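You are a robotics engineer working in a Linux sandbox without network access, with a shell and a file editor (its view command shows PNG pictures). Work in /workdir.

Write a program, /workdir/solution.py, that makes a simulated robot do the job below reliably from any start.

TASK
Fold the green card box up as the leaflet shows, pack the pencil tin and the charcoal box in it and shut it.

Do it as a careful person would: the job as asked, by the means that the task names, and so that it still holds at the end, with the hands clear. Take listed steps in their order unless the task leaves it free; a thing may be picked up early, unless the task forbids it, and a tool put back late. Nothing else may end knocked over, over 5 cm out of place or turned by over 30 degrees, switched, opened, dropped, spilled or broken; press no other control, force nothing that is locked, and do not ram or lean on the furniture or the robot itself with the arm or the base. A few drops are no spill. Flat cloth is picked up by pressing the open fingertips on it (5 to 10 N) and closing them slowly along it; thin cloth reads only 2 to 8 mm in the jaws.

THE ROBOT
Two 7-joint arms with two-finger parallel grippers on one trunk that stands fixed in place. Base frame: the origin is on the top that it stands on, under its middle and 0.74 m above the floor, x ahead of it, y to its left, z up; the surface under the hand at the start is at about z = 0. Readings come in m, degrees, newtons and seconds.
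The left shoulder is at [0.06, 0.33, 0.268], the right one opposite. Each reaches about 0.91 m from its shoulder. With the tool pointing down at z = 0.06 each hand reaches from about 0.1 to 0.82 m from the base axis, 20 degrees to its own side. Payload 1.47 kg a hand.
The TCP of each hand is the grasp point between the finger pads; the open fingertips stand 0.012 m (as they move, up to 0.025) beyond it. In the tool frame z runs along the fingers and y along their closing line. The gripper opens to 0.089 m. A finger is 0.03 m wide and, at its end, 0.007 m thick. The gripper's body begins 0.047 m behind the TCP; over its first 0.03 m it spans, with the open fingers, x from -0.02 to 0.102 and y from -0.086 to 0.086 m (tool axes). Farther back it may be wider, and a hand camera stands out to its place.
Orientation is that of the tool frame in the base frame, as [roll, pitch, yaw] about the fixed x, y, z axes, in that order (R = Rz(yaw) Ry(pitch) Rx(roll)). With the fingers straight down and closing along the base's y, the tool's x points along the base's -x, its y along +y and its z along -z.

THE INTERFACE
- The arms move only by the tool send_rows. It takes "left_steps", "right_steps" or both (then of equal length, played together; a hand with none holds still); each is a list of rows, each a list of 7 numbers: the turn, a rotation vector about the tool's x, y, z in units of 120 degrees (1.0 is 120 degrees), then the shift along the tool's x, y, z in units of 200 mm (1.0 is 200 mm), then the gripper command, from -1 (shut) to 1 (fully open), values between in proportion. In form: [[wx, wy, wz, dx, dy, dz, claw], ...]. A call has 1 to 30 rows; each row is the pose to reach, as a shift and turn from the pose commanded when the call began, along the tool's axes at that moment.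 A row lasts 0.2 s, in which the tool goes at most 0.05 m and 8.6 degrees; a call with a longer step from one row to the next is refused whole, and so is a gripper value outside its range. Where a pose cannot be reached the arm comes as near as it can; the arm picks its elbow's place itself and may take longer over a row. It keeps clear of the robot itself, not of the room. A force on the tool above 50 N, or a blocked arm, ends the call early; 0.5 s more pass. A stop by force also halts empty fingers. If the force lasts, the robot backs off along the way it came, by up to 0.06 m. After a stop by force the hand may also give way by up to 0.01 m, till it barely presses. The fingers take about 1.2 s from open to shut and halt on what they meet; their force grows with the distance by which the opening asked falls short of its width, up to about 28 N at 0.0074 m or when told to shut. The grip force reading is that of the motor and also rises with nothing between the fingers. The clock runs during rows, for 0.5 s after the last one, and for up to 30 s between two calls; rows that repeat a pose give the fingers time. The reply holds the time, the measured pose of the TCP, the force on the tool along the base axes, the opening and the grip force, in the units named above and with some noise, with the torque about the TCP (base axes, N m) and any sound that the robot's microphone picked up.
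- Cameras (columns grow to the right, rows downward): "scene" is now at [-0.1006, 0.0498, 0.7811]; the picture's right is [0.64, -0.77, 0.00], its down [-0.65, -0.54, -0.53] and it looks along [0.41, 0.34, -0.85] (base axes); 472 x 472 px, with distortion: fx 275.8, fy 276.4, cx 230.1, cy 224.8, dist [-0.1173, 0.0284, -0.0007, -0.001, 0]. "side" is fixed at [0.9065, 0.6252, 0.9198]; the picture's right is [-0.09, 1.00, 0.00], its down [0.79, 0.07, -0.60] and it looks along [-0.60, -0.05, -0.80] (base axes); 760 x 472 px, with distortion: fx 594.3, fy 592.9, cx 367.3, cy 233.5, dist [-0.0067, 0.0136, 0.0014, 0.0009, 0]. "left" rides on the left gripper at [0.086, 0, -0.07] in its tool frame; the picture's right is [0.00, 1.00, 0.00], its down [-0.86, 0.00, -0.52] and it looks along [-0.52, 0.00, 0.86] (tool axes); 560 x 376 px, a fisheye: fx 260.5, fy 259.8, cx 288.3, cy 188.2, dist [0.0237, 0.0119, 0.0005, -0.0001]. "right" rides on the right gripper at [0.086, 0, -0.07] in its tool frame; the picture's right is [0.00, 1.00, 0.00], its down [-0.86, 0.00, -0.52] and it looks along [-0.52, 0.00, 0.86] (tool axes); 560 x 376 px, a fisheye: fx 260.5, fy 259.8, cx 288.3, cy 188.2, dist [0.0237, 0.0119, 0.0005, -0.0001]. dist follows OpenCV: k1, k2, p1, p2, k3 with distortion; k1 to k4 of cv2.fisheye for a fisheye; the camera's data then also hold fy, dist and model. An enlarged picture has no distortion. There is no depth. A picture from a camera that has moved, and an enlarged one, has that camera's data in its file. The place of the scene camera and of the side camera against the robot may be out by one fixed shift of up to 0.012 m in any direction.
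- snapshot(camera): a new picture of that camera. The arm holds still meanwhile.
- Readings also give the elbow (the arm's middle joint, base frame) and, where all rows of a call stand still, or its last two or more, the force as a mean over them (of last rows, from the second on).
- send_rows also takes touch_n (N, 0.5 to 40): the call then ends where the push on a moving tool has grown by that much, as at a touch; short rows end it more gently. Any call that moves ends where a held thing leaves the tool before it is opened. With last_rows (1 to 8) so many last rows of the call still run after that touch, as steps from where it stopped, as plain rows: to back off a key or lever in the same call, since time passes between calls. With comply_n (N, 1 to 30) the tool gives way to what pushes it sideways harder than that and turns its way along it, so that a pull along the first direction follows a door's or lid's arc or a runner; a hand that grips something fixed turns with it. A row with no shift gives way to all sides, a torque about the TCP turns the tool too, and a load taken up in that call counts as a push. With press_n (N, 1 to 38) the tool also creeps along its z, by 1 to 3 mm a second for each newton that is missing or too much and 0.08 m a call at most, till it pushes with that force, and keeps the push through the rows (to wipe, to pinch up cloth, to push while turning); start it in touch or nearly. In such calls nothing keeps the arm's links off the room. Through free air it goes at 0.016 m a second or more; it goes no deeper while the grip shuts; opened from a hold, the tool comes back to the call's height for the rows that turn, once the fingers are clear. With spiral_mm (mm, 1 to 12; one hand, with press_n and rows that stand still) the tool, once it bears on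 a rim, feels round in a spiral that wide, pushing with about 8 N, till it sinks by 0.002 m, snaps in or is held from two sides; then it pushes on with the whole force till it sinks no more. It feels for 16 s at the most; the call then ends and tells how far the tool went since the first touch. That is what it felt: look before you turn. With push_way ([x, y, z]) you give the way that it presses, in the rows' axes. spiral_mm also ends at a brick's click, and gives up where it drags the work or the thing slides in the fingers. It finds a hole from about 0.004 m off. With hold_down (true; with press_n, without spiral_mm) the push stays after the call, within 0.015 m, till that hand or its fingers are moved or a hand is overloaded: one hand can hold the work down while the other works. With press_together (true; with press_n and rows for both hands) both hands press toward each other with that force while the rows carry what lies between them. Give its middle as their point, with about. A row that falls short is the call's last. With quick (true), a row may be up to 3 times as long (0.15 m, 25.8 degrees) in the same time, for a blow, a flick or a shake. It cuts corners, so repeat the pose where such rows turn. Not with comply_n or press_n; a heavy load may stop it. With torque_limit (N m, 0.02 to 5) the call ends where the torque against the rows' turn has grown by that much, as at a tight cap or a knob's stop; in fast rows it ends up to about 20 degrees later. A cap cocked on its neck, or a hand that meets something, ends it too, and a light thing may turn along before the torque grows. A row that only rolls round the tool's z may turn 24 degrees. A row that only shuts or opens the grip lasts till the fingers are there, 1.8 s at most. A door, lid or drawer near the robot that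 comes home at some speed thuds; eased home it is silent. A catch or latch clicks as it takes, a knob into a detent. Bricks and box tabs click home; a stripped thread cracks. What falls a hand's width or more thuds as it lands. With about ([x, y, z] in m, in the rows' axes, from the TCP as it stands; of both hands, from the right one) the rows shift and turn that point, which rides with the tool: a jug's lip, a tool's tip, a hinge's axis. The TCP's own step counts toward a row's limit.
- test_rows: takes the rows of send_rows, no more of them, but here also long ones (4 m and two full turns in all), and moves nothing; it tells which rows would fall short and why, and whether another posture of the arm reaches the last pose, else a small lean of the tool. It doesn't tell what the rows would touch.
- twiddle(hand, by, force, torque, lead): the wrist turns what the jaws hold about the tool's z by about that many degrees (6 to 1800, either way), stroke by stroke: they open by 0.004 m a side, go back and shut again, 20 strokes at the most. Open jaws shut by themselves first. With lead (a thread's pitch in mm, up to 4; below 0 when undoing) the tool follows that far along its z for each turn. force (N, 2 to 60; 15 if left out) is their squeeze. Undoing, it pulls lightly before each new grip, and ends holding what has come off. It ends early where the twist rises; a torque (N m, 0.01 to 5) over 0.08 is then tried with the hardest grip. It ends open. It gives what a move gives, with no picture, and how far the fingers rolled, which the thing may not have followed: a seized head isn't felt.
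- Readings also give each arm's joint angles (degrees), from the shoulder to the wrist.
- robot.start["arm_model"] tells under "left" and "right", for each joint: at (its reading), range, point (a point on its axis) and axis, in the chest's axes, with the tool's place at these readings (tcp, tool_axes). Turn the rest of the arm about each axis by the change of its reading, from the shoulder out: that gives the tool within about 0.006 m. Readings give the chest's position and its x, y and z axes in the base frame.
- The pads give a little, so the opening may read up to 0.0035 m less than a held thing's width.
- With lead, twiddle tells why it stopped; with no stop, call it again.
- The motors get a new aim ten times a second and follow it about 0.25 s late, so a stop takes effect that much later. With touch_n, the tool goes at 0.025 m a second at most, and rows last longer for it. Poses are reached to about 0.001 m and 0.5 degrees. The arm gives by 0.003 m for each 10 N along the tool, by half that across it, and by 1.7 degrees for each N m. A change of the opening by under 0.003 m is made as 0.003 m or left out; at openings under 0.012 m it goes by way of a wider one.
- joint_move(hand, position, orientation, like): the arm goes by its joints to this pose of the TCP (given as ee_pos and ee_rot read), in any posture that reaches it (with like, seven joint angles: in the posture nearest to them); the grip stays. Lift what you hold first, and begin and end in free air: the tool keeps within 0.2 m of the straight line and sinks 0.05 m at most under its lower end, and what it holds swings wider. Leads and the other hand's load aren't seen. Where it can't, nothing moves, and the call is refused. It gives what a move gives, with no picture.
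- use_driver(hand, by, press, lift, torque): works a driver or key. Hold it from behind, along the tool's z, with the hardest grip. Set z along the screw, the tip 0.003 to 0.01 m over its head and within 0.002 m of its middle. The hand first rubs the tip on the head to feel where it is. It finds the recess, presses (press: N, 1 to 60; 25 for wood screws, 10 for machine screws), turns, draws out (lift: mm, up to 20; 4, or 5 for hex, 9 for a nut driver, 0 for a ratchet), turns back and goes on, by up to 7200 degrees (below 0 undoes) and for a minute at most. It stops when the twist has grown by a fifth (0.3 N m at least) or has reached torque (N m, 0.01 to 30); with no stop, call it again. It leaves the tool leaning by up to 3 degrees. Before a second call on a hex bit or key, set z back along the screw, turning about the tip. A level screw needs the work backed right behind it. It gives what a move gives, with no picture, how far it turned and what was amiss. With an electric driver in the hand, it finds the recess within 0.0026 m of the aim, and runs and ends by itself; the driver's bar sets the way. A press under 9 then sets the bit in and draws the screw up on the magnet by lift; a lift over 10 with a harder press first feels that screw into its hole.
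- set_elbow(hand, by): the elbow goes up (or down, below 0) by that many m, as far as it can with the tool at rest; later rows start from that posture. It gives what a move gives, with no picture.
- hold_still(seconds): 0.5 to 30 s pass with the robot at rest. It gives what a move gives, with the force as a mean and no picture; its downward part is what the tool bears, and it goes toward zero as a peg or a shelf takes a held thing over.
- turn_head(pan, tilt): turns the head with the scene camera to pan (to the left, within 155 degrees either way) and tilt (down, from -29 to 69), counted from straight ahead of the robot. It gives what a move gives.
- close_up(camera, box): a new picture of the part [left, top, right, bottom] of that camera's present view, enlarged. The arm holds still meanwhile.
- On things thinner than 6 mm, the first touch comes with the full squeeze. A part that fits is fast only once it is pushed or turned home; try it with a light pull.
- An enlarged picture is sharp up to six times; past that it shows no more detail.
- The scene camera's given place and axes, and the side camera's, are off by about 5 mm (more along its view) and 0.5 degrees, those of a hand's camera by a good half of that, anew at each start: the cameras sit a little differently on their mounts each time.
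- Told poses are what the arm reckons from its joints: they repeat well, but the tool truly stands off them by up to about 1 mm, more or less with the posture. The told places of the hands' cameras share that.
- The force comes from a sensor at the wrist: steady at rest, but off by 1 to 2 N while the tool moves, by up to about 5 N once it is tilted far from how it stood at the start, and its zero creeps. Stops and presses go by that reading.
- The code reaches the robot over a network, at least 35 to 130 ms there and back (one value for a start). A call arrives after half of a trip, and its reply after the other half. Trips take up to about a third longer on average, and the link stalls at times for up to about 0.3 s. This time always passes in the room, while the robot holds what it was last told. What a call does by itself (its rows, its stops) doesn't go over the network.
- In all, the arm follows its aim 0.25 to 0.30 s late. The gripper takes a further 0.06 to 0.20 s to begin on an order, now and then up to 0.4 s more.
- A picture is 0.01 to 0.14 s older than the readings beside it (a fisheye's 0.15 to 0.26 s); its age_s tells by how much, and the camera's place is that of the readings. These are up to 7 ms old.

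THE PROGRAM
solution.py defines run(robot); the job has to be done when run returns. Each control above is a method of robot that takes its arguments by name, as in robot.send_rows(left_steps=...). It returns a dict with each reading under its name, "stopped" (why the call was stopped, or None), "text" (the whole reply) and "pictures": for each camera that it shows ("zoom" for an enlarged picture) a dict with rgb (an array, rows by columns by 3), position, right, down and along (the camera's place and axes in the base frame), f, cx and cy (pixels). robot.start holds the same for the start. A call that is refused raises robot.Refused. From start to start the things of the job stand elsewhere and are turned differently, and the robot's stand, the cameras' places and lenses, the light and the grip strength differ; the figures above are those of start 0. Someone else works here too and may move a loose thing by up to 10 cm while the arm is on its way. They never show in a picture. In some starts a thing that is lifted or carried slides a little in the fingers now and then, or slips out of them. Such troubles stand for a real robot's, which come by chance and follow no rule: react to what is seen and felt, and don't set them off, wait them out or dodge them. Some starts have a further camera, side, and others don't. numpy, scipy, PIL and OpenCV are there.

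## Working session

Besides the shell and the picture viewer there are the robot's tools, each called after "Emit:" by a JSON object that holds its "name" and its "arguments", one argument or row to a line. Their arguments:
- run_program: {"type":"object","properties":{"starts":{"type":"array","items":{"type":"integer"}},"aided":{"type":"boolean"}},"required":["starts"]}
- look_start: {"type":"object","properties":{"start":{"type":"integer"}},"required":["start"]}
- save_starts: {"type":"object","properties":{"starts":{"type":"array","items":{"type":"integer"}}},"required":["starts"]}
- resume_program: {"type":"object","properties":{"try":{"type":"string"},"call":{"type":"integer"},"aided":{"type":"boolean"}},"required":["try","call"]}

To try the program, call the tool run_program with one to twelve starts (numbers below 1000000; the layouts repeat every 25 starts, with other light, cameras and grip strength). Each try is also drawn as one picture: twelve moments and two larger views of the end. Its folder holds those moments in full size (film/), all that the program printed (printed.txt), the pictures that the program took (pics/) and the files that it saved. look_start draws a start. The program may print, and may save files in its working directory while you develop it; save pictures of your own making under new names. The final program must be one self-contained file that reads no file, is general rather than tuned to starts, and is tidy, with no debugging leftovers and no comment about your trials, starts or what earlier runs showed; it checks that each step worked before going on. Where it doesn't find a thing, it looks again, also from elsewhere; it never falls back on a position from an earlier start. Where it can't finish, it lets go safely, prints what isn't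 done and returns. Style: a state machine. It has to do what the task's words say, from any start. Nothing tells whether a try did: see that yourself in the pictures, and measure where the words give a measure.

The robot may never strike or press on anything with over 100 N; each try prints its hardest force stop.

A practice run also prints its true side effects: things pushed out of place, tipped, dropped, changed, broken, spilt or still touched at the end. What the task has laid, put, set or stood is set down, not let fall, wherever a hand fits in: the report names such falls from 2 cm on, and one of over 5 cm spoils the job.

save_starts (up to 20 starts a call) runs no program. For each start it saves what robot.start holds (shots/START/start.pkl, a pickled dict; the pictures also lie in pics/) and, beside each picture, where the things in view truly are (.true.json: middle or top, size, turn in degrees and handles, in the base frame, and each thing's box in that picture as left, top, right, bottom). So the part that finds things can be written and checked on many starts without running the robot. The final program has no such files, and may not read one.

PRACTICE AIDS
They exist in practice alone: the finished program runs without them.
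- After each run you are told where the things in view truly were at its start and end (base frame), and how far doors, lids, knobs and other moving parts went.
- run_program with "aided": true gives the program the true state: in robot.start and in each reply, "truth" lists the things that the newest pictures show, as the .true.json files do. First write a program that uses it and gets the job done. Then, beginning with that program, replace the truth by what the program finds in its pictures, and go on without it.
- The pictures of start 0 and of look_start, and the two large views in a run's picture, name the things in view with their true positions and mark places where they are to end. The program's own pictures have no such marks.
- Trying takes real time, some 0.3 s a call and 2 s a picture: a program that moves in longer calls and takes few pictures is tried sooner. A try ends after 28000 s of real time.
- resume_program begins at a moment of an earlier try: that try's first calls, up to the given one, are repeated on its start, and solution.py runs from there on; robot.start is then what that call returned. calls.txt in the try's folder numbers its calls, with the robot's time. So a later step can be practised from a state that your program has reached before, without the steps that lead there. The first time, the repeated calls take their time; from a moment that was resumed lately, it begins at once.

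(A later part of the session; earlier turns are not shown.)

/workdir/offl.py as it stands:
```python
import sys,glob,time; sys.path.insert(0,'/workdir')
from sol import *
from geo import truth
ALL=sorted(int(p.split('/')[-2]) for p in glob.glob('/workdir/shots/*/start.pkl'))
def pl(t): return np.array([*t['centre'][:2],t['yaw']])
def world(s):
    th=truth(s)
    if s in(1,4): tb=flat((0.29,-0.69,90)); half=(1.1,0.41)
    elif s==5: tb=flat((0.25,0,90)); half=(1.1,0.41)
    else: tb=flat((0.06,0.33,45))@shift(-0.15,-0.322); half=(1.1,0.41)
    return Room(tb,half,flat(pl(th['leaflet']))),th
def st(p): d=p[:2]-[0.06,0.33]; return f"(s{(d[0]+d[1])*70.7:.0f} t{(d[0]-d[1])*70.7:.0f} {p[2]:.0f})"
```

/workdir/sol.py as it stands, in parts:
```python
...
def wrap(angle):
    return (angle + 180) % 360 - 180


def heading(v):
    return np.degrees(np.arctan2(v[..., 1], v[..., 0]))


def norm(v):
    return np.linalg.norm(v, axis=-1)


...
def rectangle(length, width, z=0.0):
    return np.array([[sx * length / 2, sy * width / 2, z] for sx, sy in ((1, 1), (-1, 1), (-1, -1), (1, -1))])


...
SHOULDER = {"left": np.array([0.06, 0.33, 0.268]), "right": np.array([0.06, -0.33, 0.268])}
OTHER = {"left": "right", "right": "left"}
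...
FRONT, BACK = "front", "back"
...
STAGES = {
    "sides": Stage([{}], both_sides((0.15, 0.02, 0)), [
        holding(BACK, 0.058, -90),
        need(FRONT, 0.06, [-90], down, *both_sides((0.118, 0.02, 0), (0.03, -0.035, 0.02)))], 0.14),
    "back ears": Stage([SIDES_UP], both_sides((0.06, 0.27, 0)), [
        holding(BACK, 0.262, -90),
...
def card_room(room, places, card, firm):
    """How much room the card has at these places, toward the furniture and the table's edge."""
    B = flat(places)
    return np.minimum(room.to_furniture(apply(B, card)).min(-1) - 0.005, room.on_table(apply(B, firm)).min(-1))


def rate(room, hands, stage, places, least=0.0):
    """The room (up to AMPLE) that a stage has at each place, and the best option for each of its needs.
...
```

```bash
cd /workdir && cat geo.py kin.py maps.py mont.py tab.py pr.sh solution.py; free -m; nproc; python3 tab.py; ls shots/0 shots/0/pics; cat shots/0/pics/*scene*.true.json | head -c 3000
```

```text
import json,glob,pickle,numpy as np
def truth(s):
    th={}
    for f in glob.glob(f'shots/{s}/pics/*.true.json'):
        for t in json.load(open(f))['things']: th[t['name'].replace('green card box ','')]=t
    return th
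def boxpose(th):
    a=np.radians(th['green card box']['yaw'])
    # refine yaw from pivots
    ps=[('right side','left side',0),('right front ear','left front ear',0),('right back ear','left back ear',0),('back wall','inner wall',np.pi/2)]
    v=0
    for p,q,o in ps:
        if p in th and q in th:
            for k in ('pivot','centre'):
                d=np.array(th[p][k][:2])-th[q][k][:2]
                v=v+complex(*d)*np.exp(-1j*o)
    if v!=0: a=np.angle(v)
    return np.array(th['green card box']['centre'][:2]),a
if __name__=='__main__':
    acc={}
    for s in sorted(int(p.split('/')[1]) for p in glob.glob('shots/*/start.pkl')):
        th=truth(s); c,a=boxpose(th)
        R=np.array([[np.cos(a),np.sin(a)],[-np.sin(a),np.cos(a)]])
        for n,t in th.items():
            if 'moves' in t or n=='inside':
                for k in ('centre','pivot','top'):
                    if k in t: acc.setdefault((n,k),[]).append(R@(np.array(t[k][:2])-c))
                if 'handles' in t: acc.setdefault((n,'handle'),[]).append(R@(np.array(t['handles'][0][:2])-c))
                if 'axis' in t: acc.setdefault((n,'axis'),[]).append(R@(np.array(t['axis'][:2]))/1000)
    for k in sorted(acc): print(k,len(acc[k]),np.round(np.mean(acc[k],0)*1000,1),np.round(np.std(acc[k],0)*1000,1))
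from lib import *
class Arm:
    def __init__(s,start,h):
        m=start['arm_model'][h]; c=np.array(start['chest position']); A=np.array(start['chest axes']).T
        s.q0=np.array(m['at']); s.lim=np.array(m['range'])
        s.pt=np.array(m['point'])@A.T+c; s.ax=np.array(m['axis'])@A.T; s.ax/=np.linalg.norm(s.ax,axis=1)[:,None]
        u,_,v=np.linalg.svd(A@np.array(m['tool_axes']).T); s.M=T(u@v,A@m['tcp']+c)
        s.K=np.array([[[0,-a[2],a[1]],[a[2],0,-a[0]],[-a[1],a[0],0]] for a in s.ax]); s.K2=s.K@s.K
    def fk(s,q):
        d=np.radians(q-s.q0); Rs=np.eye(3)+np.sin(d)[:,None,None]*s.K+(1-np.cos(d))[:,None,None]*s.K2
        R=np.eye(3); p=np.zeros(3); P=[];Ax=[]
        for i in range(7):
            P.append(R@s.pt[i]+p); Ax.append(R@s.ax[i]); R=R@Rs[i]; p=P[-1]-R@s.pt[i]
        return T(R,p)@s.M,np.array(P),np.array(Ax)
    def ik(s,G,q,n=60):
        q=np.array(q,float)
        for i in range(n):
            M,P,Ax=s.fk(q); e=np.r_[G[:3,3]-M[:3,3],0.3*Rot.from_matrix(G[:3,:3]@M[:3,:3].T).as_rotvec()]
            err=np.linalg.norm(e)
            if err<3e-4: break
            J=np.vstack([np.cross(Ax,M[:3,3]-P).T,0.3*Ax.T])
            dq=J.T@np.linalg.solve(J@J.T+4e-4*np.eye(6),e*min(1,0.08/err))
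            q=np.clip(q+np.degrees(dq),s.lim[:,0]+2,s.lim[:,1]-2)
        return q,err
if __name__=='__main__':
    import pickle
    st=pickle.load(open('shots/10/start.pkl','rb')); a=Arm(st,'right')
    print(a.fk(a.q0)[0])
    for tilt in (0,15,30,40,45,50,55,60,70):
        q=a.q0.copy(); out=None
        for d in np.arange(0.5,0.95,0.005):
            R=Rz(68)@Ry(-tilt)@down(0); G=tip(R,[0.06+d*np.cos(np.radians(68)),-0.33+d*np.sin(np.radians(68)),0.003],0)
            q,e=a.ik(G,q,200)
            if e>1e-3: break
            out=(d,np.round(q),np.round(a.fk(q)[1][[3,5],2],3))
        print(tilt,out)
import pickle,json,sys
from lib import *
from geo import truth
half=[(0,-184),(31,-184),(31,-187),(64,-187),(64,-184),(80.5,-184),(83,-137),(88,-131),(88,-81),(90.5,-81),(90.5,-137),(123.5,-137),(134,-118),(136,-78),(136,78),(134,117.5),(123.5,135),(90.5,135),(86,131),(83,136),(105,146),(118,162),(123.5,180),(123.5,260),(110,275),(83,277),(77,284),(65,324),(0,324)]
OUT=np.array(half+[(-x,y) for x,y in half[::-1]])/1000
def draw(s):
    st=pickle.load(open(f'shots/{s}/start.pkl','rb')); th=truth(s)
    res=0.004; xr=(-0.35,0.95); yr=(-0.7,1.0)
    im=ortho(st['pictures']['side'],np.eye(4),xr,yr,res,0); im2=ortho(st['pictures']['scene'],np.eye(4),xr,yr,res,0)
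    m=im.sum(-1)==0; im[m]=im2[m]; im=im.copy()
    px=lambda P:np.int32(np.stack([(P[:,0]-xr[0])/res,(yr[1]-P[:,1])/res],1))
    for n,t in th.items():
        R=Rz(t.get('yaw',0))[:2,:2]; c=np.array(t.get('centre',[0,0])[:2])
        if n=='green card box': cv2.polylines(im,[px(OUT@R.T+c)],True,(0,255,0),1)
        elif any(k in n for k in('tin','charcoal','leaflet')):
            a,b_=t['size'][:2]; cv2.polylines(im,[px(np.array([[a,b_],[a,-b_],[-a,-b_],[-a,b_]])/2@R.T+c)],True,(255,255,0) if 'leaf' in n else (0,200,255),1)
    for c,r in(((0.06,0.33),0.063),((0.06,-0.33),0.063),((-0.02,0),0.05),((0.06,0.33),0.71),((0.06,-0.33),0.71)):
        cv2.circle(im,tuple(int(v) for v in px(np.array([c]))[0]),int(r/res),(255,0,255),1)
    cv2.putText(im,str(s),(5,20),0,0.7,(255,255,255),2)
    return im
if __name__=='__main__':
    ims=[draw(int(s)) for s in sys.argv[1:]]
    save('/tmp/a.png',np.vstack([np.hstack(ims[i:i+4]) for i in range(0,len(ims),4)]))
import sys
from PIL import Image, ImageDraw
def mont(files,out,cols,w=None,labels=None):
    ims=[Image.open(f).convert('RGB') if isinstance(f,str) else f for f in files]
    if w: ims=[im.resize((w,int(im.height*w/im.width)),Image.LANCZOS) for im in ims]
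    W=max(i.width for i in ims);H=max(i.height for i in ims)
    rows=(len(ims)+cols-1)//cols
    M=Image.new('RGB',(W*cols,H*rows))
    d=ImageDraw.Draw(M)
    for k,im in enumerate(ims):
        M.paste(im,((k%cols)*W,(k//cols)*H))
        l=labels[k] if labels else (files[k][-28:] if isinstance(files[k],str) else '')
        d.text(((k%cols)*W+3,(k//cols)*H+3),l,fill=(255,255,0))
    M.save(out)
if __name__=='__main__':
    mont(sys.argv[4:],sys.argv[1],int(sys.argv[2]),int(sys.argv[3]) or None)
import json,glob,pickle,numpy as np
for s in sorted(int(p.split('/')[1]) for p in glob.glob('shots/*/start.pkl')):
    th={}
    for f in glob.glob(f'shots/{s}/pics/*.true.json'):
        for t in json.load(open(f))['things']: th[t['name']]=t
    d=pickle.load(open(f'shots/{s}/start.pkl','rb'))
    print(s,list(d['pictures']),d['left_ee_pos'],d['right_ee_pos'],d['head pan, tilt'],d['chest position'])
    for n,t in th.items():
        if 'moves' not in t: print('   ',n,t.get('centre',t.get('top')),t['size'],t['yaw'])
#!/bin/bash
d=$(ls -d /workdir/runs/${2}* | tail -1)
grep -v 'stopped in row' $d/printed.txt | sed 's/FW=89 IW=9. //; s/LFE=90 //; s/RFE=90 //; s/[LR]S=89 //g; s/WT=87//' | grep -E "${1:-.}" | cut -c1-190
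import sys; sys.path.insert(0,'/workdir')
from steps import *
def run(robot):
    b=Dev(robot); ims=[]
    for pan,tilt in ((20,20),(-45,20),(-110,25),(135,40),(70,69),(-60,69)):
        r=b.call('turn_head',pan=pan,tilt=tilt); p=r['pictures'].get('scene') or b.call('snapshot',camera='scene')['pictures']['scene']
        print(list(r['pictures']),p['position'],r['head pan, tilt']); ims.append(p['rgb'])
    save('/tmp/a.png',np.vstack([np.hstack(ims[:3]),np.hstack(ims[3:])]))
               total        used        free      shared  buff/cache   available
Mem:            3984         266        3800          13          83        3718
Swap:              0           0           0
2
0 ['scene', 'right', 'left', 'side'] [0.362, 0.4954, 0.3226] [0.5208, 0.014, 0.239] [39.9, 57.7] [0.0, 0.0001, 0.268]
    green card box [0.382, 0.464, 0.002] [0.173, 0.163, 0.003] 139.0
    pencil tin [0.565, 0.709, 0.009] [0.128, 0.044, 0.017] -103.0
    green card box inside [0.381, 0.463, 0.003] [0.146, 0.126] 139.0
    charcoal box [0.085, 0.18, 0.009] [0.115, 0.038, 0.018] 90.0
    green card box leaflet [0.55, 0.288, 0.133] [0.42, 0.193, 0.265] -133.0
1 ['scene', 'right', 'left', 'side'] [0.3882, -0.0521, 0.2881] [0.0686, -0.7307, 0.2867] [-29.7, 71.7] [0.0001, -0.0001, 0.2681]
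    green card box [0.122, -0.154, 0.002] [0.173, 0.163, 0.003] -173.0
    pencil tin [0.03, 0.145, 0.009] [0.128, 0.044, 0.017] -52.0
    green card box inside [0.122, -0.156, 0.003] [0.146, 0.126] -173.0
    charcoal box [0.04, -0.566, 0.009] [0.115, 0.038, 0.018] 146.0
    green card box leaflet [0.414, -0.231, 0.133] [0.42, 0.193, 0.265] -85.0
2 ['scene', 'right', 'left', 'side'] [0.4324, 0.473, 0.254] [0.3889, 0.0483, 0.316] [35.7, 55.3] [-0.0002, 0.0001, 0.268]
    green card box [0.345, 0.404, 0.002] [0.173, 0.163, 0.003] 107.0
    pencil tin [0.608, 0.625, 0.009] [0.128, 0.044, 0.017] -2.0
    green card box inside [0.343, 0.404, 0.003] [0.146, 0.126] 107.0
    charcoal box [0.135, 0.136, 0.009] [0.115, 0.038, 0.018] -134.0
    green card box leaflet [0.568, 0.146, 0.133] [0.42, 0.193, 0.265] -118.0
4 ['scene', 'right', 'left', 'side'] [0.4538, -0.0888, 0.2927] [0.4447, -0.4611, 0.2717] [-34.9, 68.4] [-0.0, -0.0, 0.2681]
    green card box [0.012, -0.157, 0.002] [0.173, 0.163, 0.003] -167.0
    pencil tin [0.162, 0.143, 0.009] [0.128, 0.044, 0.017] 80.0
    green card box inside [0.013, -0.159, 0.003] [0.146, 0.126] -167.0
    charcoal box [0.026, -0.557, 0.009] [0.115, 0.038, 0.018] 13.0
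    green card box leaflet [0.395, -0.135, 0.133] [0.42, 0.193, 0.265] -83.0
5 ['scene', 'right', 'left', 'side'] [0.0685, 0.7305, 0.3011] [0.4629, 0.0014, 0.2667] [65.3, 67.8] [0.0, -0.0001, 0.2679]
    green card box [0.016, 0.558, 0.002] [0.173, 0.163, 0.003] -177.0
    pencil tin [0.021, 0.814, 0.009] [0.128, 0.044, 0.017] 29.0
    green card box inside [0.016, 0.556, 0.003] [0.146, 0.126] -177.0
    charcoal box [0.08, 0.156, 0.009] [0.115, 0.038, 0.018] -84.0
    green card box leaflet [0.363, 0.364, 0.133] [0.42, 0.193, 0.265] -80.0
6 ['scene', 'right', 'left', 'side'] [0.0685, 0.7303, 0.2483] [0.4586, 0.0629, 0.2606] [32.7, 60.6] [0.0001, -0.0, 0.268]
    green card box [0.297, 0.447, 0.002] [0.173, 0.163, 0.003] 127.0
    pencil tin [0.553, 0.568, 0.009] [0.128, 0.044, 0.017] -126.0
    green card box inside [0.295, 0.446, 0.003] [0.146, 0.126] 127.0
    charcoal box [0.081, 0.094, 0.009] [0.115, 0.038, 0.018] -56.0
    green card box leaflet [0.448, 0.115, 0.133] [0.42, 0.193, 0.265] -143.0
7 ['scene', 'right', 'left', 'side'] [0.3644, 0.526, 0.3332] [0.4628, 0.0097, 0.3133] [30.5, 62.3] [-0.0001, -0.0001, 0.268]
    green card box [0.32, 0.384, 0.002] [0.173, 0.163, 0.003] 133.0
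    pencil tin [0.557, 0.573, 0.009] [0.128, 0.044, 0.017] -114.0
    green card box inside [0.319, 0.383, 0.003] [0.146, 0.126] 133.0
    charcoal box [0.012, 0.135, 0.009] [0.115, 0.038, 0.018] 160.0
    green card box leaflet [0.562, 0.217, 0.133] [0.42, 0.193, 0.265] -140.0
8 ['scene', 'right', 'left', 'side'] [0.0688, 0.7304, 0.3435] [0.4623, 0.0183, 0.3312] [47.0, 60.1] [-0.0, -0.0001, 0.268]
    green card box [0.249, 0.457, 0.002] [0.173, 0.163, 0.003] 113.0
    pencil tin [0.496, 0.642, 0.009] [0.128, 0.044, 0.017] 113.0
    green card box inside [0.248, 0.456, 0.003] [0.146, 0.126] 113.0
    charcoal box [0.016, 0.183, 0.009] [0.115, 0.038, 0.018] -19.0
    green card box leaflet [0.467, 0.089, 0.133] [0.42, 0.193, 0.265] -123.0
9 ['scene', 'right', 'left', 'side'] [0.4216, 0.475, 0.2658] [0.3842, 0.077, 0.304] [41.3, 59.6] [0.0001, 0.0001, 0.268]
    green card box [0.341, 0.448, 0.002] [0.173, 0.163, 0.003] 154.0
    pencil tin [0.495, 0.704, 0.009] [0.128, 0.044, 0.017] 146.0
    green card box inside [0.34, 0.446, 0.003] [0.146, 0.126] 154.0
    charcoal box [0.04, 0.147, 0.009] [0.115, 0.038, 0.018] -39.0
    green card box leaflet [0.472, 0.162, 0.133] [0.42, 0.193, 0.265] -129.0
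10 ['scene', 'right', 'left', 'side'] [0.3516, 0.5357, 0.3428] [0.462, 0.0287, 0.2613] [53.8, 51.4] [-0.0, -0.0001, 0.268]
    green card box [0.368, 0.472, 0.002] [0.173, 0.163, 0.003] 168.0
    pencil tin [0.614, 0.692, 0.009] [0.128, 0.044, 0.017] -17.0
    green card box inside [0.368, 0.47, 0.003] [0.146, 0.126] 168.0
    charcoal box [0.121, 0.204, 0.009] [0.115, 0.038, 0.018] -1.0
    green card box leaflet [0.694, 0.276, 0.133] [0.42, 0.193, 0.265] -121.0
11 ['scene', 'right', 'left', 'side'] [0.0683, 0.7306, 0.3279] [0.4624, 0.0074, 0.3253] [18.6, 53.7] [0.0002, -0.0001, 0.2679]
    green card box [0.315, 0.425, 0.002] [0.173, 0.163, 0.003] 108.0
    pencil tin [0.578, 0.695, 0.009] [0.128, 0.044, 0.017] -28.0
    green card box inside [0.314, 0.424, 0.003] [0.146, 0.126] 108.0
    charcoal box [0.13, 0.132, 0.009] [0.115, 0.038, 0.018] 160.0
    green card box leaflet [0.614, 0.291, 0.133] [0.42, 0.193, 0.265] -138.0
12 ['scene', 'right', 'left', 'side'] [0.3899, 0.5086, 0.3034] [0.4628, 0.0081, 0.2377] [50.7, 65.4] [-0.0001, -0.0, 0.268]
    green card box [0.33, 0.453, 0.002] [0.173, 0.163, 0.003] 132.0
    pencil tin [0.535, 0.564, 0.009] [0.128, 0.044, 0.017] -44.0
    green card box inside [0.329, 0.452, 0.003] [0.146, 0.126] 132.0
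    charcoal box [0.047, 0.141, 0.009] [0.115, 0.038, 0.018] 81.0
    green card box leaflet [0.502, 0.09, 0.133] [0.42, 0.193, 0.265] -142.0
13 ['scene', 'right', 'left', 'side'] [0.0683, 0.7305, 0.3103] [0.4627, 0.0034, 0.2411] [34.8, 59.2] [-0.0001, 0.0, 0.2682]
    green card box [0.289, 0.44, 0.002] [0.173, 0.163, 0.003] 147.0
    pencil tin [0.483, 0.658, 0.009] [0.128, 0.044, 0.017] -178.0
    green card box inside [0.288, 0.439, 0.003] [0.146, 0.126] 147.0
    charcoal box [0.049, 0.122, 0.009] [0.115, 0.038, 0.018] -61.0
    green card box leaflet [0.382, 0.127, 0.133] [0.42, 0.193, 0.265] -140.0
14 ['scene', 'right', 'left', 'side'] [0.0686, 0.7307, 0.3435] [0.3899, 0.0359, 0.3072] [37.2, 55.8] [-0.0, 0.0001, 0.2681]
    green card box [0.261, 0.435, 0.002] [0.173, 0.163, 0.003] 122.0
    pencil tin [0.49, 0.646, 0.009] [0.128, 0.044, 0.017] -146.0
    green card box inside [0.259, 0.434, 0.003] [0.146, 0.126] 122.0
    charcoal box [0.09, 0.142, 0.009] [0.115, 0.038, 0.018] 155.0
    green card box leaflet [0.399, 0.173, 0.133] [0.42, 0.193, 0.265] -139.0
15 ['scene', 'right', 'left', 'side'] [0.068, 0.7306, 0.267] [0.3866, 0.0615, 0.2489] [36.1, 63.0] [-0.0002, -0.0001, 0.2682]
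    green card box [0.27, 0.418, 0.002] [0.173, 0.163, 0.003] 163.0
    pencil tin [0.513, 0.617, 0.009] [0.128, 0.044, 0.017] -93.0
    green card box inside [0.27, 0.416, 0.003] [0.146, 0.126] 163.0
    charcoal box [-0.001, 0.129, 0.009] [0.115, 0.038, 0.018] -111.0
    green card box leaflet [0.457, 0.069, 0.133] [0.42, 0.193, 0.265] -144.0
16 ['scene', 'right', 'left', 'side'] [0.3936, 0.424, 0.343] [0.3171, 0.0467, 0.234] [51.8, 59.3] [0.0, 0.0001, 0.2679]
    green card box [0.341, 0.477, 0.002] [0.173, 0.163, 0.003] 112.0
    pencil tin [0.595, 0.679, 0.009] [0.128, 0.044, 0.017] 78.0
    green card box inside [0.34, 0.476, 0.003] [0.146, 0.126] 112.0
    charcoal box [0.076, 0.196, 0.009] [0.115, 0.038, 0.018] 179.0
    green card box leaflet [0.491, 0.2, 0.133] [0.42, 0.193, 0.265] -145.0
17 ['scene', 'right', 'left', 'side'] [0.0687, 0.7311, 0.2649] [0.3888, 0.0446, 0.2906] [38.0, 62.7] [0.0002, -0.0001, 0.2679]
    green card box [0.298, 0.392, 0.002] [0.173, 0.163, 0.003] 122.0
    pencil tin [0.474, 0.62, 0.009] [0.128, 0.044, 0.017] 100.0
    green card box inside [0.297, 0.391, 0.003] [0.146, 0.126] 122.0
    charcoal box [0.005, 0.135, 0.009] [0.115, 0.038, 0.018] -82.0
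    green card box leaflet [0.375, 0.063, 0.133] [0.42, 0.193, 0.265] -144.0
18 ['scene', 'right', 'left', 'side'] [0.1866, 0.7108, 0.3422] [0.4629, 0.0059, 0.332] [39.5, 60.9] [0.0001, 0.0001, 0.268]
    green card box [0.289, 0.377, 0.002] [0.173, 0.163, 0.003] 104.0
    pencil tin [0.525, 0.588, 0.009] [0.128, 0.044, 0.017] -128.0
    green card box inside [0.288, 0.376, 0.003] [0.146, 0.126] 104.0
    charcoal box [0.101, 0.093, 0.009] [0.115, 0.038, 0.018] -55.0
    green card box leaflet [0.55, 0.147, 0.133] [0.42, 0.193, 0.265] -151.0
19 ['scene', 'right', 'left', 'side'] [0.3493, 0.5374, 0.3423] [0.4623, 0.0224, 0.3308] [41.2, 61.6] [-0.0, -0.0, 0.2679]
    green card box [0.321, 0.373, 0.002] [0.173, 0.163, 0.003] 150.0
    pencil tin [0.555, 0.575, 0.009] [0.128, 0.044, 0.017] 26.0
    green card box inside [0.32, 0.372, 0.003] [0.146, 0.126] 150.0
    charcoal box [0.034, 0.102, 0.009] [0.115, 0.038, 0.018] -26.0
    green card box leaflet [0.58, 0.198, 0.133] [0.42, 0.193, 0.265] -154.0
20 ['scene', 'right', 'left', 'side'] [0.3808, 0.5248, 0.3161] [0.4557, 0.0813, 0.2539] [33.6, 56.5] [-0.0001, 0.0001, 0.268]
    green card box [0.344, 0.386, 0.002] [0.173, 0.163, 0.003] 105.0
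    pencil tin [0.614, 0.641, 0.009] [0.128, 0.044, 0.017] 149.0
    green card box inside [0.342, 0.385, 0.003] [0.146, 0.126] 105.0
    charcoal box [0.151, 0.165, 0.009] [0.115, 0.038, 0.018] 166.0
    green card box leaflet [0.665, 0.273, 0.133] [0.42, 0.193, 0.265] -144.0
21 ['scene', 'right', 'left', 'side'] [0.0684, 0.7303, 0.3417] [0.4578, 0.0691, 0.2771] [45.4, 60.8] [-0.0, -0.0, 0.2681]
    green card box [0.308, 0.415, 0.002] [0.173, 0.163, 0.003] 108.0
    pencil tin [0.556, 0.553, 0.009] [0.128, 0.044, 0.017] 174.0
    green card box inside [0.307, 0.415, 0.003] [0.146, 0.126] 108.0
    charcoal box [0.033, 0.152, 0.009] [0.115, 0.038, 0.018] 71.0
    green card box leaflet [0.565, 0.157, 0.133] [0.42, 0.193, 0.265] -132.0
22 ['scene', 'right', 'left', 'side'] [0.3863, 0.5115, 0.3397] [0.4612, 0.044, 0.2584] [34.8, 57.8] [-0.0001, -0.0002, 0.2679]
    green card box [0.412, 0.491, 0.002] [0.173, 0.163, 0.003] 136.0
    pencil tin [0.615, 0.704, 0.009] [0.128, 0.044, 0.017] 160.0
    green card box inside [0.411, 0.49, 0.003] [0.146, 0.126] 136.0
    charcoal box [0.159, 0.185, 0.009] [0.115, 0.038, 0.018] 87.0
    green card box leaflet [0.654, 0.32, 0.133] [0.42, 0.193, 0.265] -132.0
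24 ['scene', 'right', 'left', 'side'] [0.352, 0.5356, 0.3302] [0.4624, 0.0188, 0.3084] [36.8, 61.3] [-0.0001, 0.0001, 0.268]
    green card box [0.373, 0.474, 0.002] [0.173, 0.163, 0.003] 111.0
    pencil tin [0.598, 0.605, 0.009] [0.128, 0.044, 0.017] 126.0
    green card box inside [0.372, 0.473, 0.003] [0.146, 0.126] 111.0
    charcoal box [0.089, 0.09, 0.009] [0.115, 0.038, 0.018] 162.0
    green card box leaflet [0.433, 0.169, 0.133] [0.42, 0.193, 0.265] -142.0
28 ['scene', 'right', 'left', 'side'] [0.0687, 0.7298, 0.3077] [0.3842, 0.0753, 0.3384] [30.6, 61.9] [0.0, 0.0, 0.2681]
    green card box [0.305, 0.459, 0.002] [0.173, 0.163, 0.003] 123.0
    pencil tin [0.495, 0.636, 0.009] [0.128, 0.044, 0.017] 159.0
    green card box inside [0.303, 0.458, 0.003] [0.146, 0.126] 123.0
    charcoal box [0.084, 0.095, 0.009] [0.115, 0.038, 0.018] 55.0
    green card box leaflet [0.487, 0.208, 0.133] [0.42, 0.193, 0.265] -144.0
shots/0:
pics
start.pkl

shots/0/pics:
000_left.json
000_left.png
000_left.true.json
000_right.json
000_right.png
000_right.true.json
000_scene.json
000_scene.png
000_scene.true.json
000_side.json
000_side.png
000_side.true.json
{"time_s": 0.0, "things": [{"name": "green card box", "centre": [0.382, 0.464, 0.002], "size": [0.173, 0.163, 0.003], "yaw": 139.0, "tilt": 0, "foot_top_z": [0.0, 0.003], "box": [218, 170, 258, 208]}, {"name": "pencil tin", "centre": [0.565, 0.709, 0.009], "size": [0.128, 0.044, 0.017], "yaw": -103.0, "tilt": 0, "foot_top_z": [0.0, 0.017], "box": [200, 124, 225, 146]}, {"name": "green card box inside", "top": [0.381, 0.463, 0.003], "size": [0.146, 0.126], "yaw": 139.0}, {"name": "charcoal box", "centre": [0.085, 0.18, 0.009], "size": [0.115, 0.038, 0.018], "yaw": 90.0, "tilt": 0, "foot_top_z": [0.0, 0.018], "box": [219, 283, 259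, 320]}, {"name": "green card box leaflet", "centre": [0.55, 0.288, 0.133], "size": [0.42, 0.193, 0.265], "yaw": -133.0, "tilt": 0, "foot_top_z": [0.0, 0.265], "box": [259, 87, 357, 239]}, {"name": "green card box right side", "centre": [0.299, 0.537, 0.002], "moves": "turns", "axis": [0.66, 0.75, 0.0], "pivot": [0.318, 0.521, 0.002], "now": 0.0, "shut_open": [90.0, 0.0]}, {"name": "green card box front wall", "centre": [0.453, 0.544, 0.002], "moves": "turns", "axis": [0.75, -0.66, 0.0], "pivot": [0.436, 0.525, 0.002], "now": -0.0, "shut_open": [90.0, 0.0], "box": [219, 162, 248, 174]}, {"name": "green card box back wall", "centre": [0.312, 0.384, 0.002], "moves": "turns", "axis": [-0.75, 0.66, 0.0], "pivot": [0.329, 0.403, 0.002], "now": -0.0, "shut_open": [90.0, 0.0], "box": [237, 205, 261, 219]}, {"name": "green card box right front ear", "centre": [0.37, 0.618, 0.002], "handles": [[0.388, 0.632, 0.002]], "moves": "turns", "axis": [0.75, -0.66, 0.0], "pivot": [0.35, 0.596, 0.002], "now": -0.0, "shut_open": [90.0, 0.0]}, {"name": "green card box wall top", "centre": [0.471, 0.565, 0.002], "moves": "turns", "axis": [0.75, -0.66, 0.0], "pivot": [0.469, 0.562, 0.002], "now": -0.0, "shut_open": [90.0, 0.0], "box": [219, 161, 245, 165]}, {"name": "green card box right back ear", "centre": [0.229, 0.458, 0.002], "handles": [[0.219, 0.439, 0.002]], "moves": "turns", "axis": [-0.75, 0.66, 0.0], "pivot": [0.247, 0.479, 0.002], "now": 0.0, "shut_open": [90.0, 0.0]}, {"name": "green card box left side", "centre": [0.466, 0.391, 0.002], "moves": "turns", "axis": [-0.66, -0.75, 0.0], "pivot": [0.447, 0.407, 0.002], "now": 0.0, "shut_open": [90.0, 0.0], "box": [249, 170, 271, 204]}, {"name": "green card box inner wall", "centre": [0.489, 0.585, 0.002], "handles": [[0.5, 0.597, 0.002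]], "moves": "turns", "axis": [0.75, -0.66, 0.0], "pivot": [0.473, 0.567, 0.002], "now": 0.0, "shut_open": [90.0, 0.0], "box": [216, 153, 245, 164]}, {"name": "green card box left front ear", "centre": [0.537, 0.471, 0.002], "handles": [[0.544, 0.495, 0.002]], "moves": "turns", "axis": [0.75, -0.66, 0.0], "pivot": [0.518, 0.449, 0.002], "now": -0.0, "shut_open": [90.0, 0.0], "box": [246, 159, 260, 172]}, {"name": "green card box left back ear", "centre": [0.396, 0.311, 0.002], "handles": [[0.375, 0.302, 0.002]], "moves": "turns", "axis": [-0.75, 0.66, 0.0],
```

View /workdir/start0/pics/000_side.png

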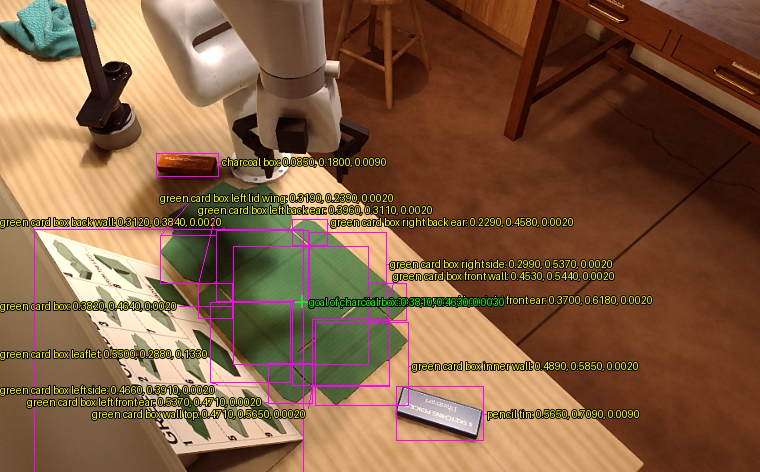

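View /workdir/start0/pics/000_scene.png

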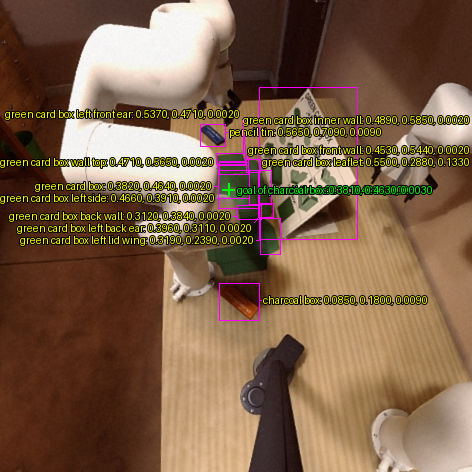

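```bash
cd /workdir && python3 maps.py 0 1 4 5 13 14 17 22 && python3 -c "
from PIL import Image; print(Image.open('/tmp/a.png').size)"
```

```text
(1300, 850)
```

View /tmp/a.png

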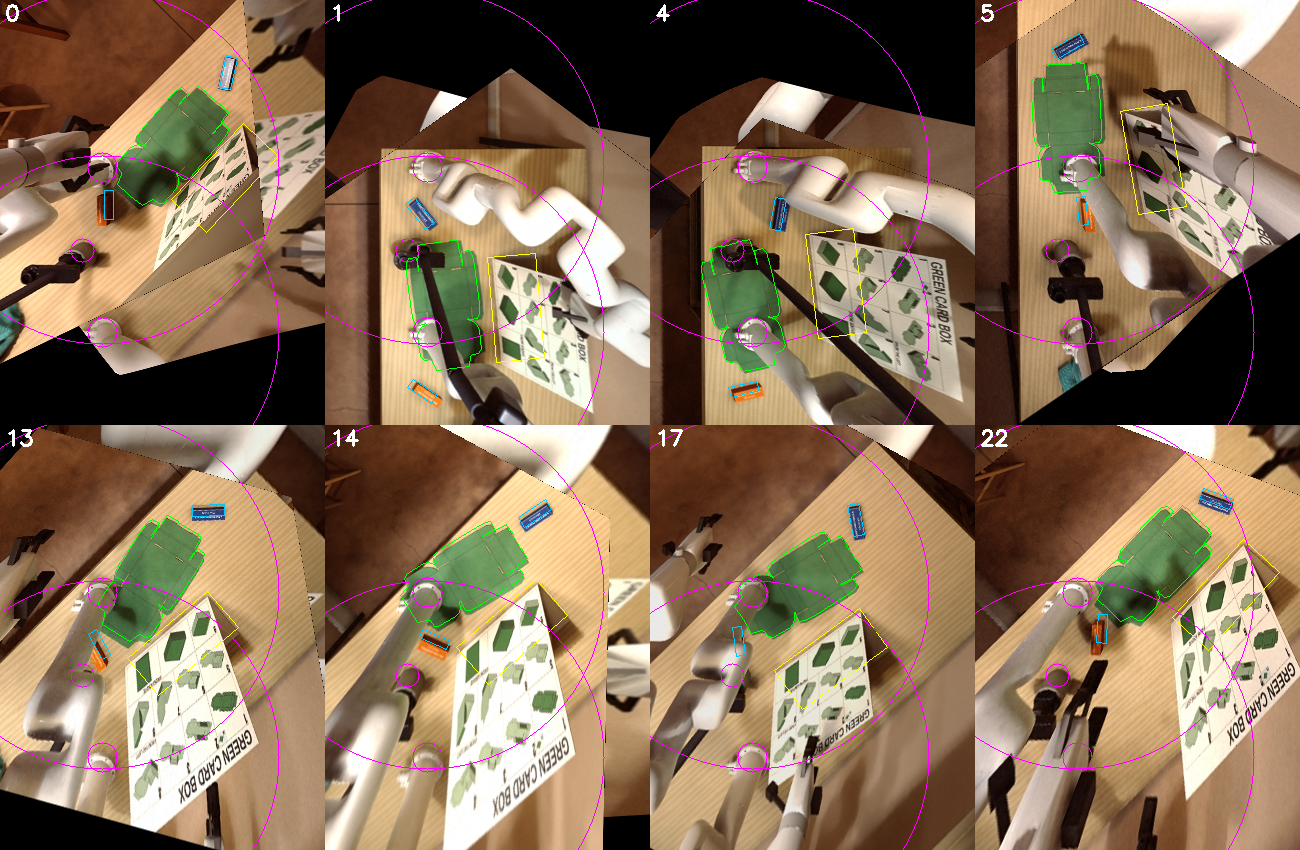

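```bash
cd /workdir && cat > p_test.py <<'EOF'
from offl import *
def rate_all(room,hands,g,P,least):
    return np.concatenate([rate(room,hands,g,P[i:i+2000],least)[0] for i in range(0,len(P),2000)])
for s in [int(a) for a in sys.argv[1:]] or ALL:
    room,th=world(s); t0=time.time()
    G=np.stack(np.meshgrid(np.arange(-0.1,0.7,0.02),np.arange(-0.6,0.8,0.02),np.arange(0,360,5.),indexing='ij'),-1).reshape(-1,3)
    for F in (('left','right') if s in(1,4,5) else ('left',)):
        hands={FRONT:F,BACK:OTHER[F]}; d=G[:,:2]-SHOULDER[OTHER[F]][:2]
        P=G[(abs(wrap(G[:,2]-90-heading(d)))<60)&(norm(d)<1.05)&(norm(d)>0.3)]
        P=P[card_room(room,P,rectangle(.17,.17),rectangle(.16,.16))>0]
        sc={n:rate_all(room,hands,g,P,-0.02) for n,g in STAGES.items()}
        line=f'{s} {F[0]} {st(pl(th["green card box"]))} L{st(pl(th["leaflet"]))} '+' '.join(f'{v.max()*1000:.0f}' for v in sc.values())+' | '
        for grp in (('sides','back ears','front'),('wings','flap'),('back wall','pack','shut'),('pack','shut')):
            v=np.minimum.reduce([sc[n] for n in grp]); i=v.argmax(); line+=f' {v[i]*1000:.0f} n={(v>0).sum()} '+(st(P[i]) if s not in(1,4,5) else str(np.round(P[i],2)))
        print(line,f'{time.time()-t0:.0f}s',flush=True)
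EOF
(OMP_NUM_THREADS=1 OPENBLAS_NUM_THREADS=1 python3 p_test.py 0 2 5 6 7 8 9 10 11 12 13 > /tmp/p1.txt 2>&1 &) ; OMP_NUM_THREADS=1 OPENBLAS_NUM_THREADS=1 python3 p_test.py 14 15 16 17 18 19 20 21 22 24 28 > /tmp/p2.txt 2>&1; sleep 15; cat /tmp/p1.txt /tmp/p2.txt
```

```text
0 l (s32 t13 139) L(s32 t38 -133) 27 30 30 30 30 30 30 30 |  13 n=11 (s36 t9 140) 2 n=3 (s46 t11 140) 30 n=106 (s28 t6 160) 30 n=609 (s23 t11 175) 22s
2 l (s25 t15 107) L(s23 t49 -118) 30 30 30 30 30 30 30 30 |  22 n=93 (s37 t13 155) 26 n=122 (s46 t19 135) 30 n=714 (s22 t12 180) 30 n=2039 (s25 t6 190) 25s
5 l (s13 t-19 -177) L(s24 t19 -80) 22 26 0 6 30 4 30 8 |  -3 n=0 [ 3.20e-01 -1.60e-01  1.75e+02] 5 n=13 [5.20e-01 4.00e-02 1.05e+02] -1 n=0 [  0.34  -0.22 170.  ] 8 n=8 [5.0e-01 4.0e-02 1.6e+02] 32s
5 r (s13 t-19 -177) L(s24 t19 -80) 30 30 30 30 30 30 30 30 |  26 n=356 [ 0.42 -0.5  10.  ] 25 n=656 [ 0.48 -0.56 20.  ] 30 n=1090 [ 0.28 -0.5   0.  ] 30 n=2902 [ 2.60e-01 -5.00e-01  3.45e+02] 76s
6 l (s25 t8 127) L(s12 t43 -143) 30 30 30 30 30 30 30 30 |  16 n=48 (s37 t11 155) 17 n=47 (s46 t19 130) 25 n=129 (s29 t5 160) 30 n=968 (s23 t11 175) 19s
7 l (s22 t15 133) L(s28 t43 -140) 30 30 30 30 30 30 30 30 |  14 n=42 (s35 t13 135) 17 n=31 (s46 t16 135) 30 n=219 (s28 t6 160) 30 n=1093 (s25 t6 190) 23s
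8 l (s22 t4 113) L(s12 t46 -123) 30 30 30 30 30 30 30 30 |  16 n=45 (s37 t11 155) 17 n=26 (s46 t19 130) 30 n=343 (s25 t9 170) 30 n=1312 (s25 t6 190) 19s
9 l (s28 t12 154) L(s17 t41 -129) 30 30 30 30 30 30 30 30 |  13 n=23 (s36 t9 140) 6 n=7 (s45 t18 130) 30 n=150 (s28 t6 165) 30 n=815 (s25 t6 190) 18s
10 l (s32 t12 168) L(s41 t49 -121) 30 30 30 30 30 30 30 30 |  30 n=236 (s37 t16 160) 28 n=450 (s46 t22 130) 30 n=1132 (s22 t12 180) 30 n=2830 (s25 t6 190) 35s
14 l (s22 t7 122) L(s13 t35 -139) 18 30 30 29 28 15 30 30 |  9 n=5 (s36 t9 140) -3 n=0 (s46 t8 145) 1 n=2 (s19 t57 140) 30 n=336 (s28 t6 160) 15s
15 l (s21 t9 163) L(s10 t47 -144) 30 30 30 30 30 30 30 30 |  22 n=92 (s37 t13 155) 28 n=163 (s46 t22 130) 30 n=282 (s28 t6 160) 30 n=1582 (s25 t6 190) 22s
16 l (s30 t9 112) L(s21 t40 -145) 30 30 30 30 30 25 30 30 |  13 n=18 (s36 t9 140) 4 n=6 (s46 t13 135) 21 n=38 (s29 t5 160) 30 n=606 (s25 t9 170) 18s
17 l (s21 t12 122) L(s3 t41 -144) 30 30 30 30 30 16 30 30 |  14 n=46 (s35 t13 135) 17 n=49 (s46 t19 130) 16 n=78 (s32 t11 155) 30 n=849 (s26 t8 160) 20s
18 l (s20 t13 104) L(s22 t48 -151) 30 30 30 30 30 30 30 30 |  16 n=74 (s37 t11 155) 26 n=124 (s46 t19 135) 30 n=256 (s28 t6 160) 30 n=1429 (s25 t6 190) 23s
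19 l (s21 t15 150) L(s27 t46 -154) 30 30 30 30 30 30 30 30 |  14 n=39 (s35 t13 135) 17 n=49 (s46 t19 130) 30 n=186 (s28 t6 160) 30 n=1099 (s19 t15 185) 23s
20 l (s24 t16 105) L(s39 t47 -144) 30 30 30 30 30 30 30 30 |  16 n=63 (s37 t11 155) 17 n=91 (s46 t19 130) 30 n=613 (s22 t12 180) 30 n=1775 (s25 t6 190) 29s
21 l (s24 t12 108) L(s23 t48 -132) 30 30 30 30 30 30 30 30 |  22 n=98 (s37 t13 155) 28 n=144 (s46 t22 130) 30 n=532 (s23 t11 175) 30 n=1863 (s25 t6 190) 24s
22 l (s36 t14 136) L(s41 t43 -132) 30 30 30 30 30 30 30 30 |  16 n=52 (s37 t11 155) 17 n=66 (s46 t19 130) 30 n=621 (s22 t12 180) 30 n=1710 (s25 t6 190) 29s
24 l (s32 t12 111) L(s15 t38 -142) 30 30 30 30 30 14 30 30 |  13 n=15 (s36 t9 140) 4 n=2 (s46 t13 135) 14 n=28 (s26 t5 160) 30 n=477 (s25 t9 170) 16s
28 l (s26 t8 123) L(s22 t39 -144) 30 30 30 30 30 19 30 30 |  13 n=15 (s36 t9 140) 4 n=2 (s46 t13 135) 16 n=25 (s29 t5 160) 30 n=541 (s25 t9 170) 18s
```

```bash
cd /workdir && ls runs/056_start10 runs/056_start10/pics runs/056_start10/film runs/057_start14/pics runs/060_start22/pics | head -90; find runs -name '*left.png' | grep -v '/000_' | head -40
```

```text
runs/056_start10:
calls.txt
film
film.png
pics
printed.txt
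solution.py

runs/056_start10/film:
00_399s.png
01_399s.png
02_422s.png
03_422s.png
04_422s.png
05_422s.png
06_446s.png
07_446s.png
08_446s.png
09_446s.png
10_458s.png
11_458s.png

runs/056_start10/pics:
241_zoom.json
241_zoom.png
255_zoom.json
255_zoom.png

runs/057_start14/pics:
000_left.json
000_left.png
000_right.json
000_right.png
000_scene.json
000_scene.png
000_side.json
000_side.png
003_side.json
003_side.png

runs/060_start22/pics:
000_left.json
000_left.png
000_right.json
000_right.png
000_scene.json
000_scene.png
000_side.json
000_side.png
005_zoom.json
005_zoom.png
007_zoom.json
007_zoom.png
010_zoom.json
010_zoom.png
012_zoom.json
012_zoom.png
016_zoom.json
016_zoom.png
runs/004_start10/pics/002_left.png
```

```bash
cd /workdir && python3 mont.py /tmp/a.png 2 640 runs/004_start10/pics/002_left.png runs/056_start10/pics/241_zoom.png runs/056_start10/pics/255_zoom.png runs/056_start10/film/00_399s.png; cat runs/004_start10/pics/002_left.json; python3 -c "
import pickle
s=pickle.load(open('shots/0/start.pkl','rb')); print({k:(v if k not in('pictures','text') else '') for k,v in s.items()}); print({k:v for k,v in s['pictures']['left'].items() if k!='rgb'})"
```

```text
{"position": [0.3609, 0.4938, 0.2699], "right": [-0.1385, 0.9903, -0.0004], "down": [0.8464, 0.1186, 0.5191], "along": [0.5142, 0.0716, -0.8547], "f": 260.5, "cx": 288.3, "cy": 188.2, "fy": 259.8, "dist": [0.0237, 0.0119, 0.0005, -0.0001], "model": "fisheye", "age_s": 0.193}{'stopped': None, 'text': '', 'time': 0.0, 'left_ee_pos': [0.362, 0.4954, 0.3226], 'left_ee_rot': [180.0, 0.0, 179.9], 'left_ft_force': [0.0, 0.0, 0.0], 'left_torque': [0.0, 0.0, 0.0], 'left_gripper_width': 0.0889, 'left_grip_force': 0.1, 'left_joint angles': [-48.6, -27.5, 15.6, 126.4, 7.2, 80.3, 143.9], 'left_elbow': [0.011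, 0.2528, 0.5509], 'right_ee_pos': [0.5208, 0.014, 0.239], 'right_ee_rot': [180.0, 0.1, -180.0], 'right_ft_force': [0.0, 0.0, 0.0], 'right_torque': [0.0, 0.0, 0.0], 'right_gripper_width': 0.0889, 'right_grip_force': 0.0, 'right_joint angles': [19.5, 21.3, 21.1, 89.0, -7.9, 71.2, -138.2], 'right_elbow': [0.1971, -0.2621, 0.5229], 'chest position': [0.0, 0.0001, 0.268], 'chest axes': [[1.0, 0.0, 0.0], [0.0, 1.0, 0.0], [0.0, 0.0, 1.0]], 'head pan, tilt': [39.9, 57.7], 'pictures': '', 'arm_model': {'left': {'at': [-48.6, -27.54, 15.57, 126.43, 7.2, 80.28, 143.95], 'range': [[-175.0, 175.0], [-116.0, 118.0], [-175.0, 175.0], [-3.0, 181.0], [-175.0, 175.0], [-95.0, 178.0], [-175.0, 175.0]], 'point': [[0.06, 0.33, 0.0], [0.06, 0.33, 0.0], [-0.0296, 0.2284, 0.2598], [0.0106, 0.2527, 0.2832], [0.3002, 0.4506, 0.3014], [0.3002, 0.4506, 0.3014], [0.3617, 0.4953, 0.2045]], 'axis': [[0.0, 0.0, -1.0], [-0.7501, 0.6613, 0.0], [0.3058, 0.3468, -0.8867], [-0.5652, 0.8156, 0.1241], [-0.798, -0.5787, 0.1682], [-0.587, 0.8096, 0.0005], [-0.0003, -0.0008, 1.0]], 'slides': [False, False, False, False, False, False, False], 'tcp': [0.3618, 0.4954, 0.0547], 'tool_axes': [[-1.0, 0.0019, -0.0003], [0.0019, 1.0, 0.0008], [0.0003, 0.0008, -1.0]]}, 'right': {'at': [19.47, 21.28, 21.12, 88.99, -7.95, 71.15, -138.17], 'range': [[-175.0, 175.0], [-116.0, 118.0], [-175.0, 175.0], [-3.0, 181.0], [-175.0, 175.0], [-95.0, 178.0], [-175.0, 175.0]], 'point': [[0.06, -0.33, 0.0], [0.06, -0.33, 0.0], [0.1602, -0.2946, 0.2731], [0.197, -0.2615, 0.2553], [0.4641, -0.0367, 0.2177], [0.4641, -0.0367, 0.2177], [0.5208, 0.0141, 0.1208]], 'axis': [[0.0, 0.0, 1.0], [-0.3333, 0.9428, 0.0], [0.3421, 0.121, 0.9318], [-0.6275, 0.7675, 0.1308], [0.7054, 0.6315, -0.3219], [-0.6671, 0.745, -0.0001], [0.001, 0.0007, -1.0]], 'slides':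 [False, False, False, False, False, False, False], 'tcp': [0.5209, 0.0142, -0.029], 'tool_axes': [[-1.0, -0.0002, -0.001], [-0.0002, 1.0, 0.0007], [0.001, 0.0007, -1.0]]}}}
{'position': array([0.275 , 0.4945, 0.3926]), 'right': array([0.0019, 1.    , 0.0021]), 'down': array([ 0.8562, -0.0028,  0.5167]), 'along': array([ 0.5167,  0.0009, -0.8562]), 'f': 260.5, 'cx': 288.3, 'cy': 188.2, 'fy': 259.8, 'dist': array([ 0.0237,  0.0119,  0.0005, -0.0001]), 'model': 'fisheye', 'age_s': 0.154}
```

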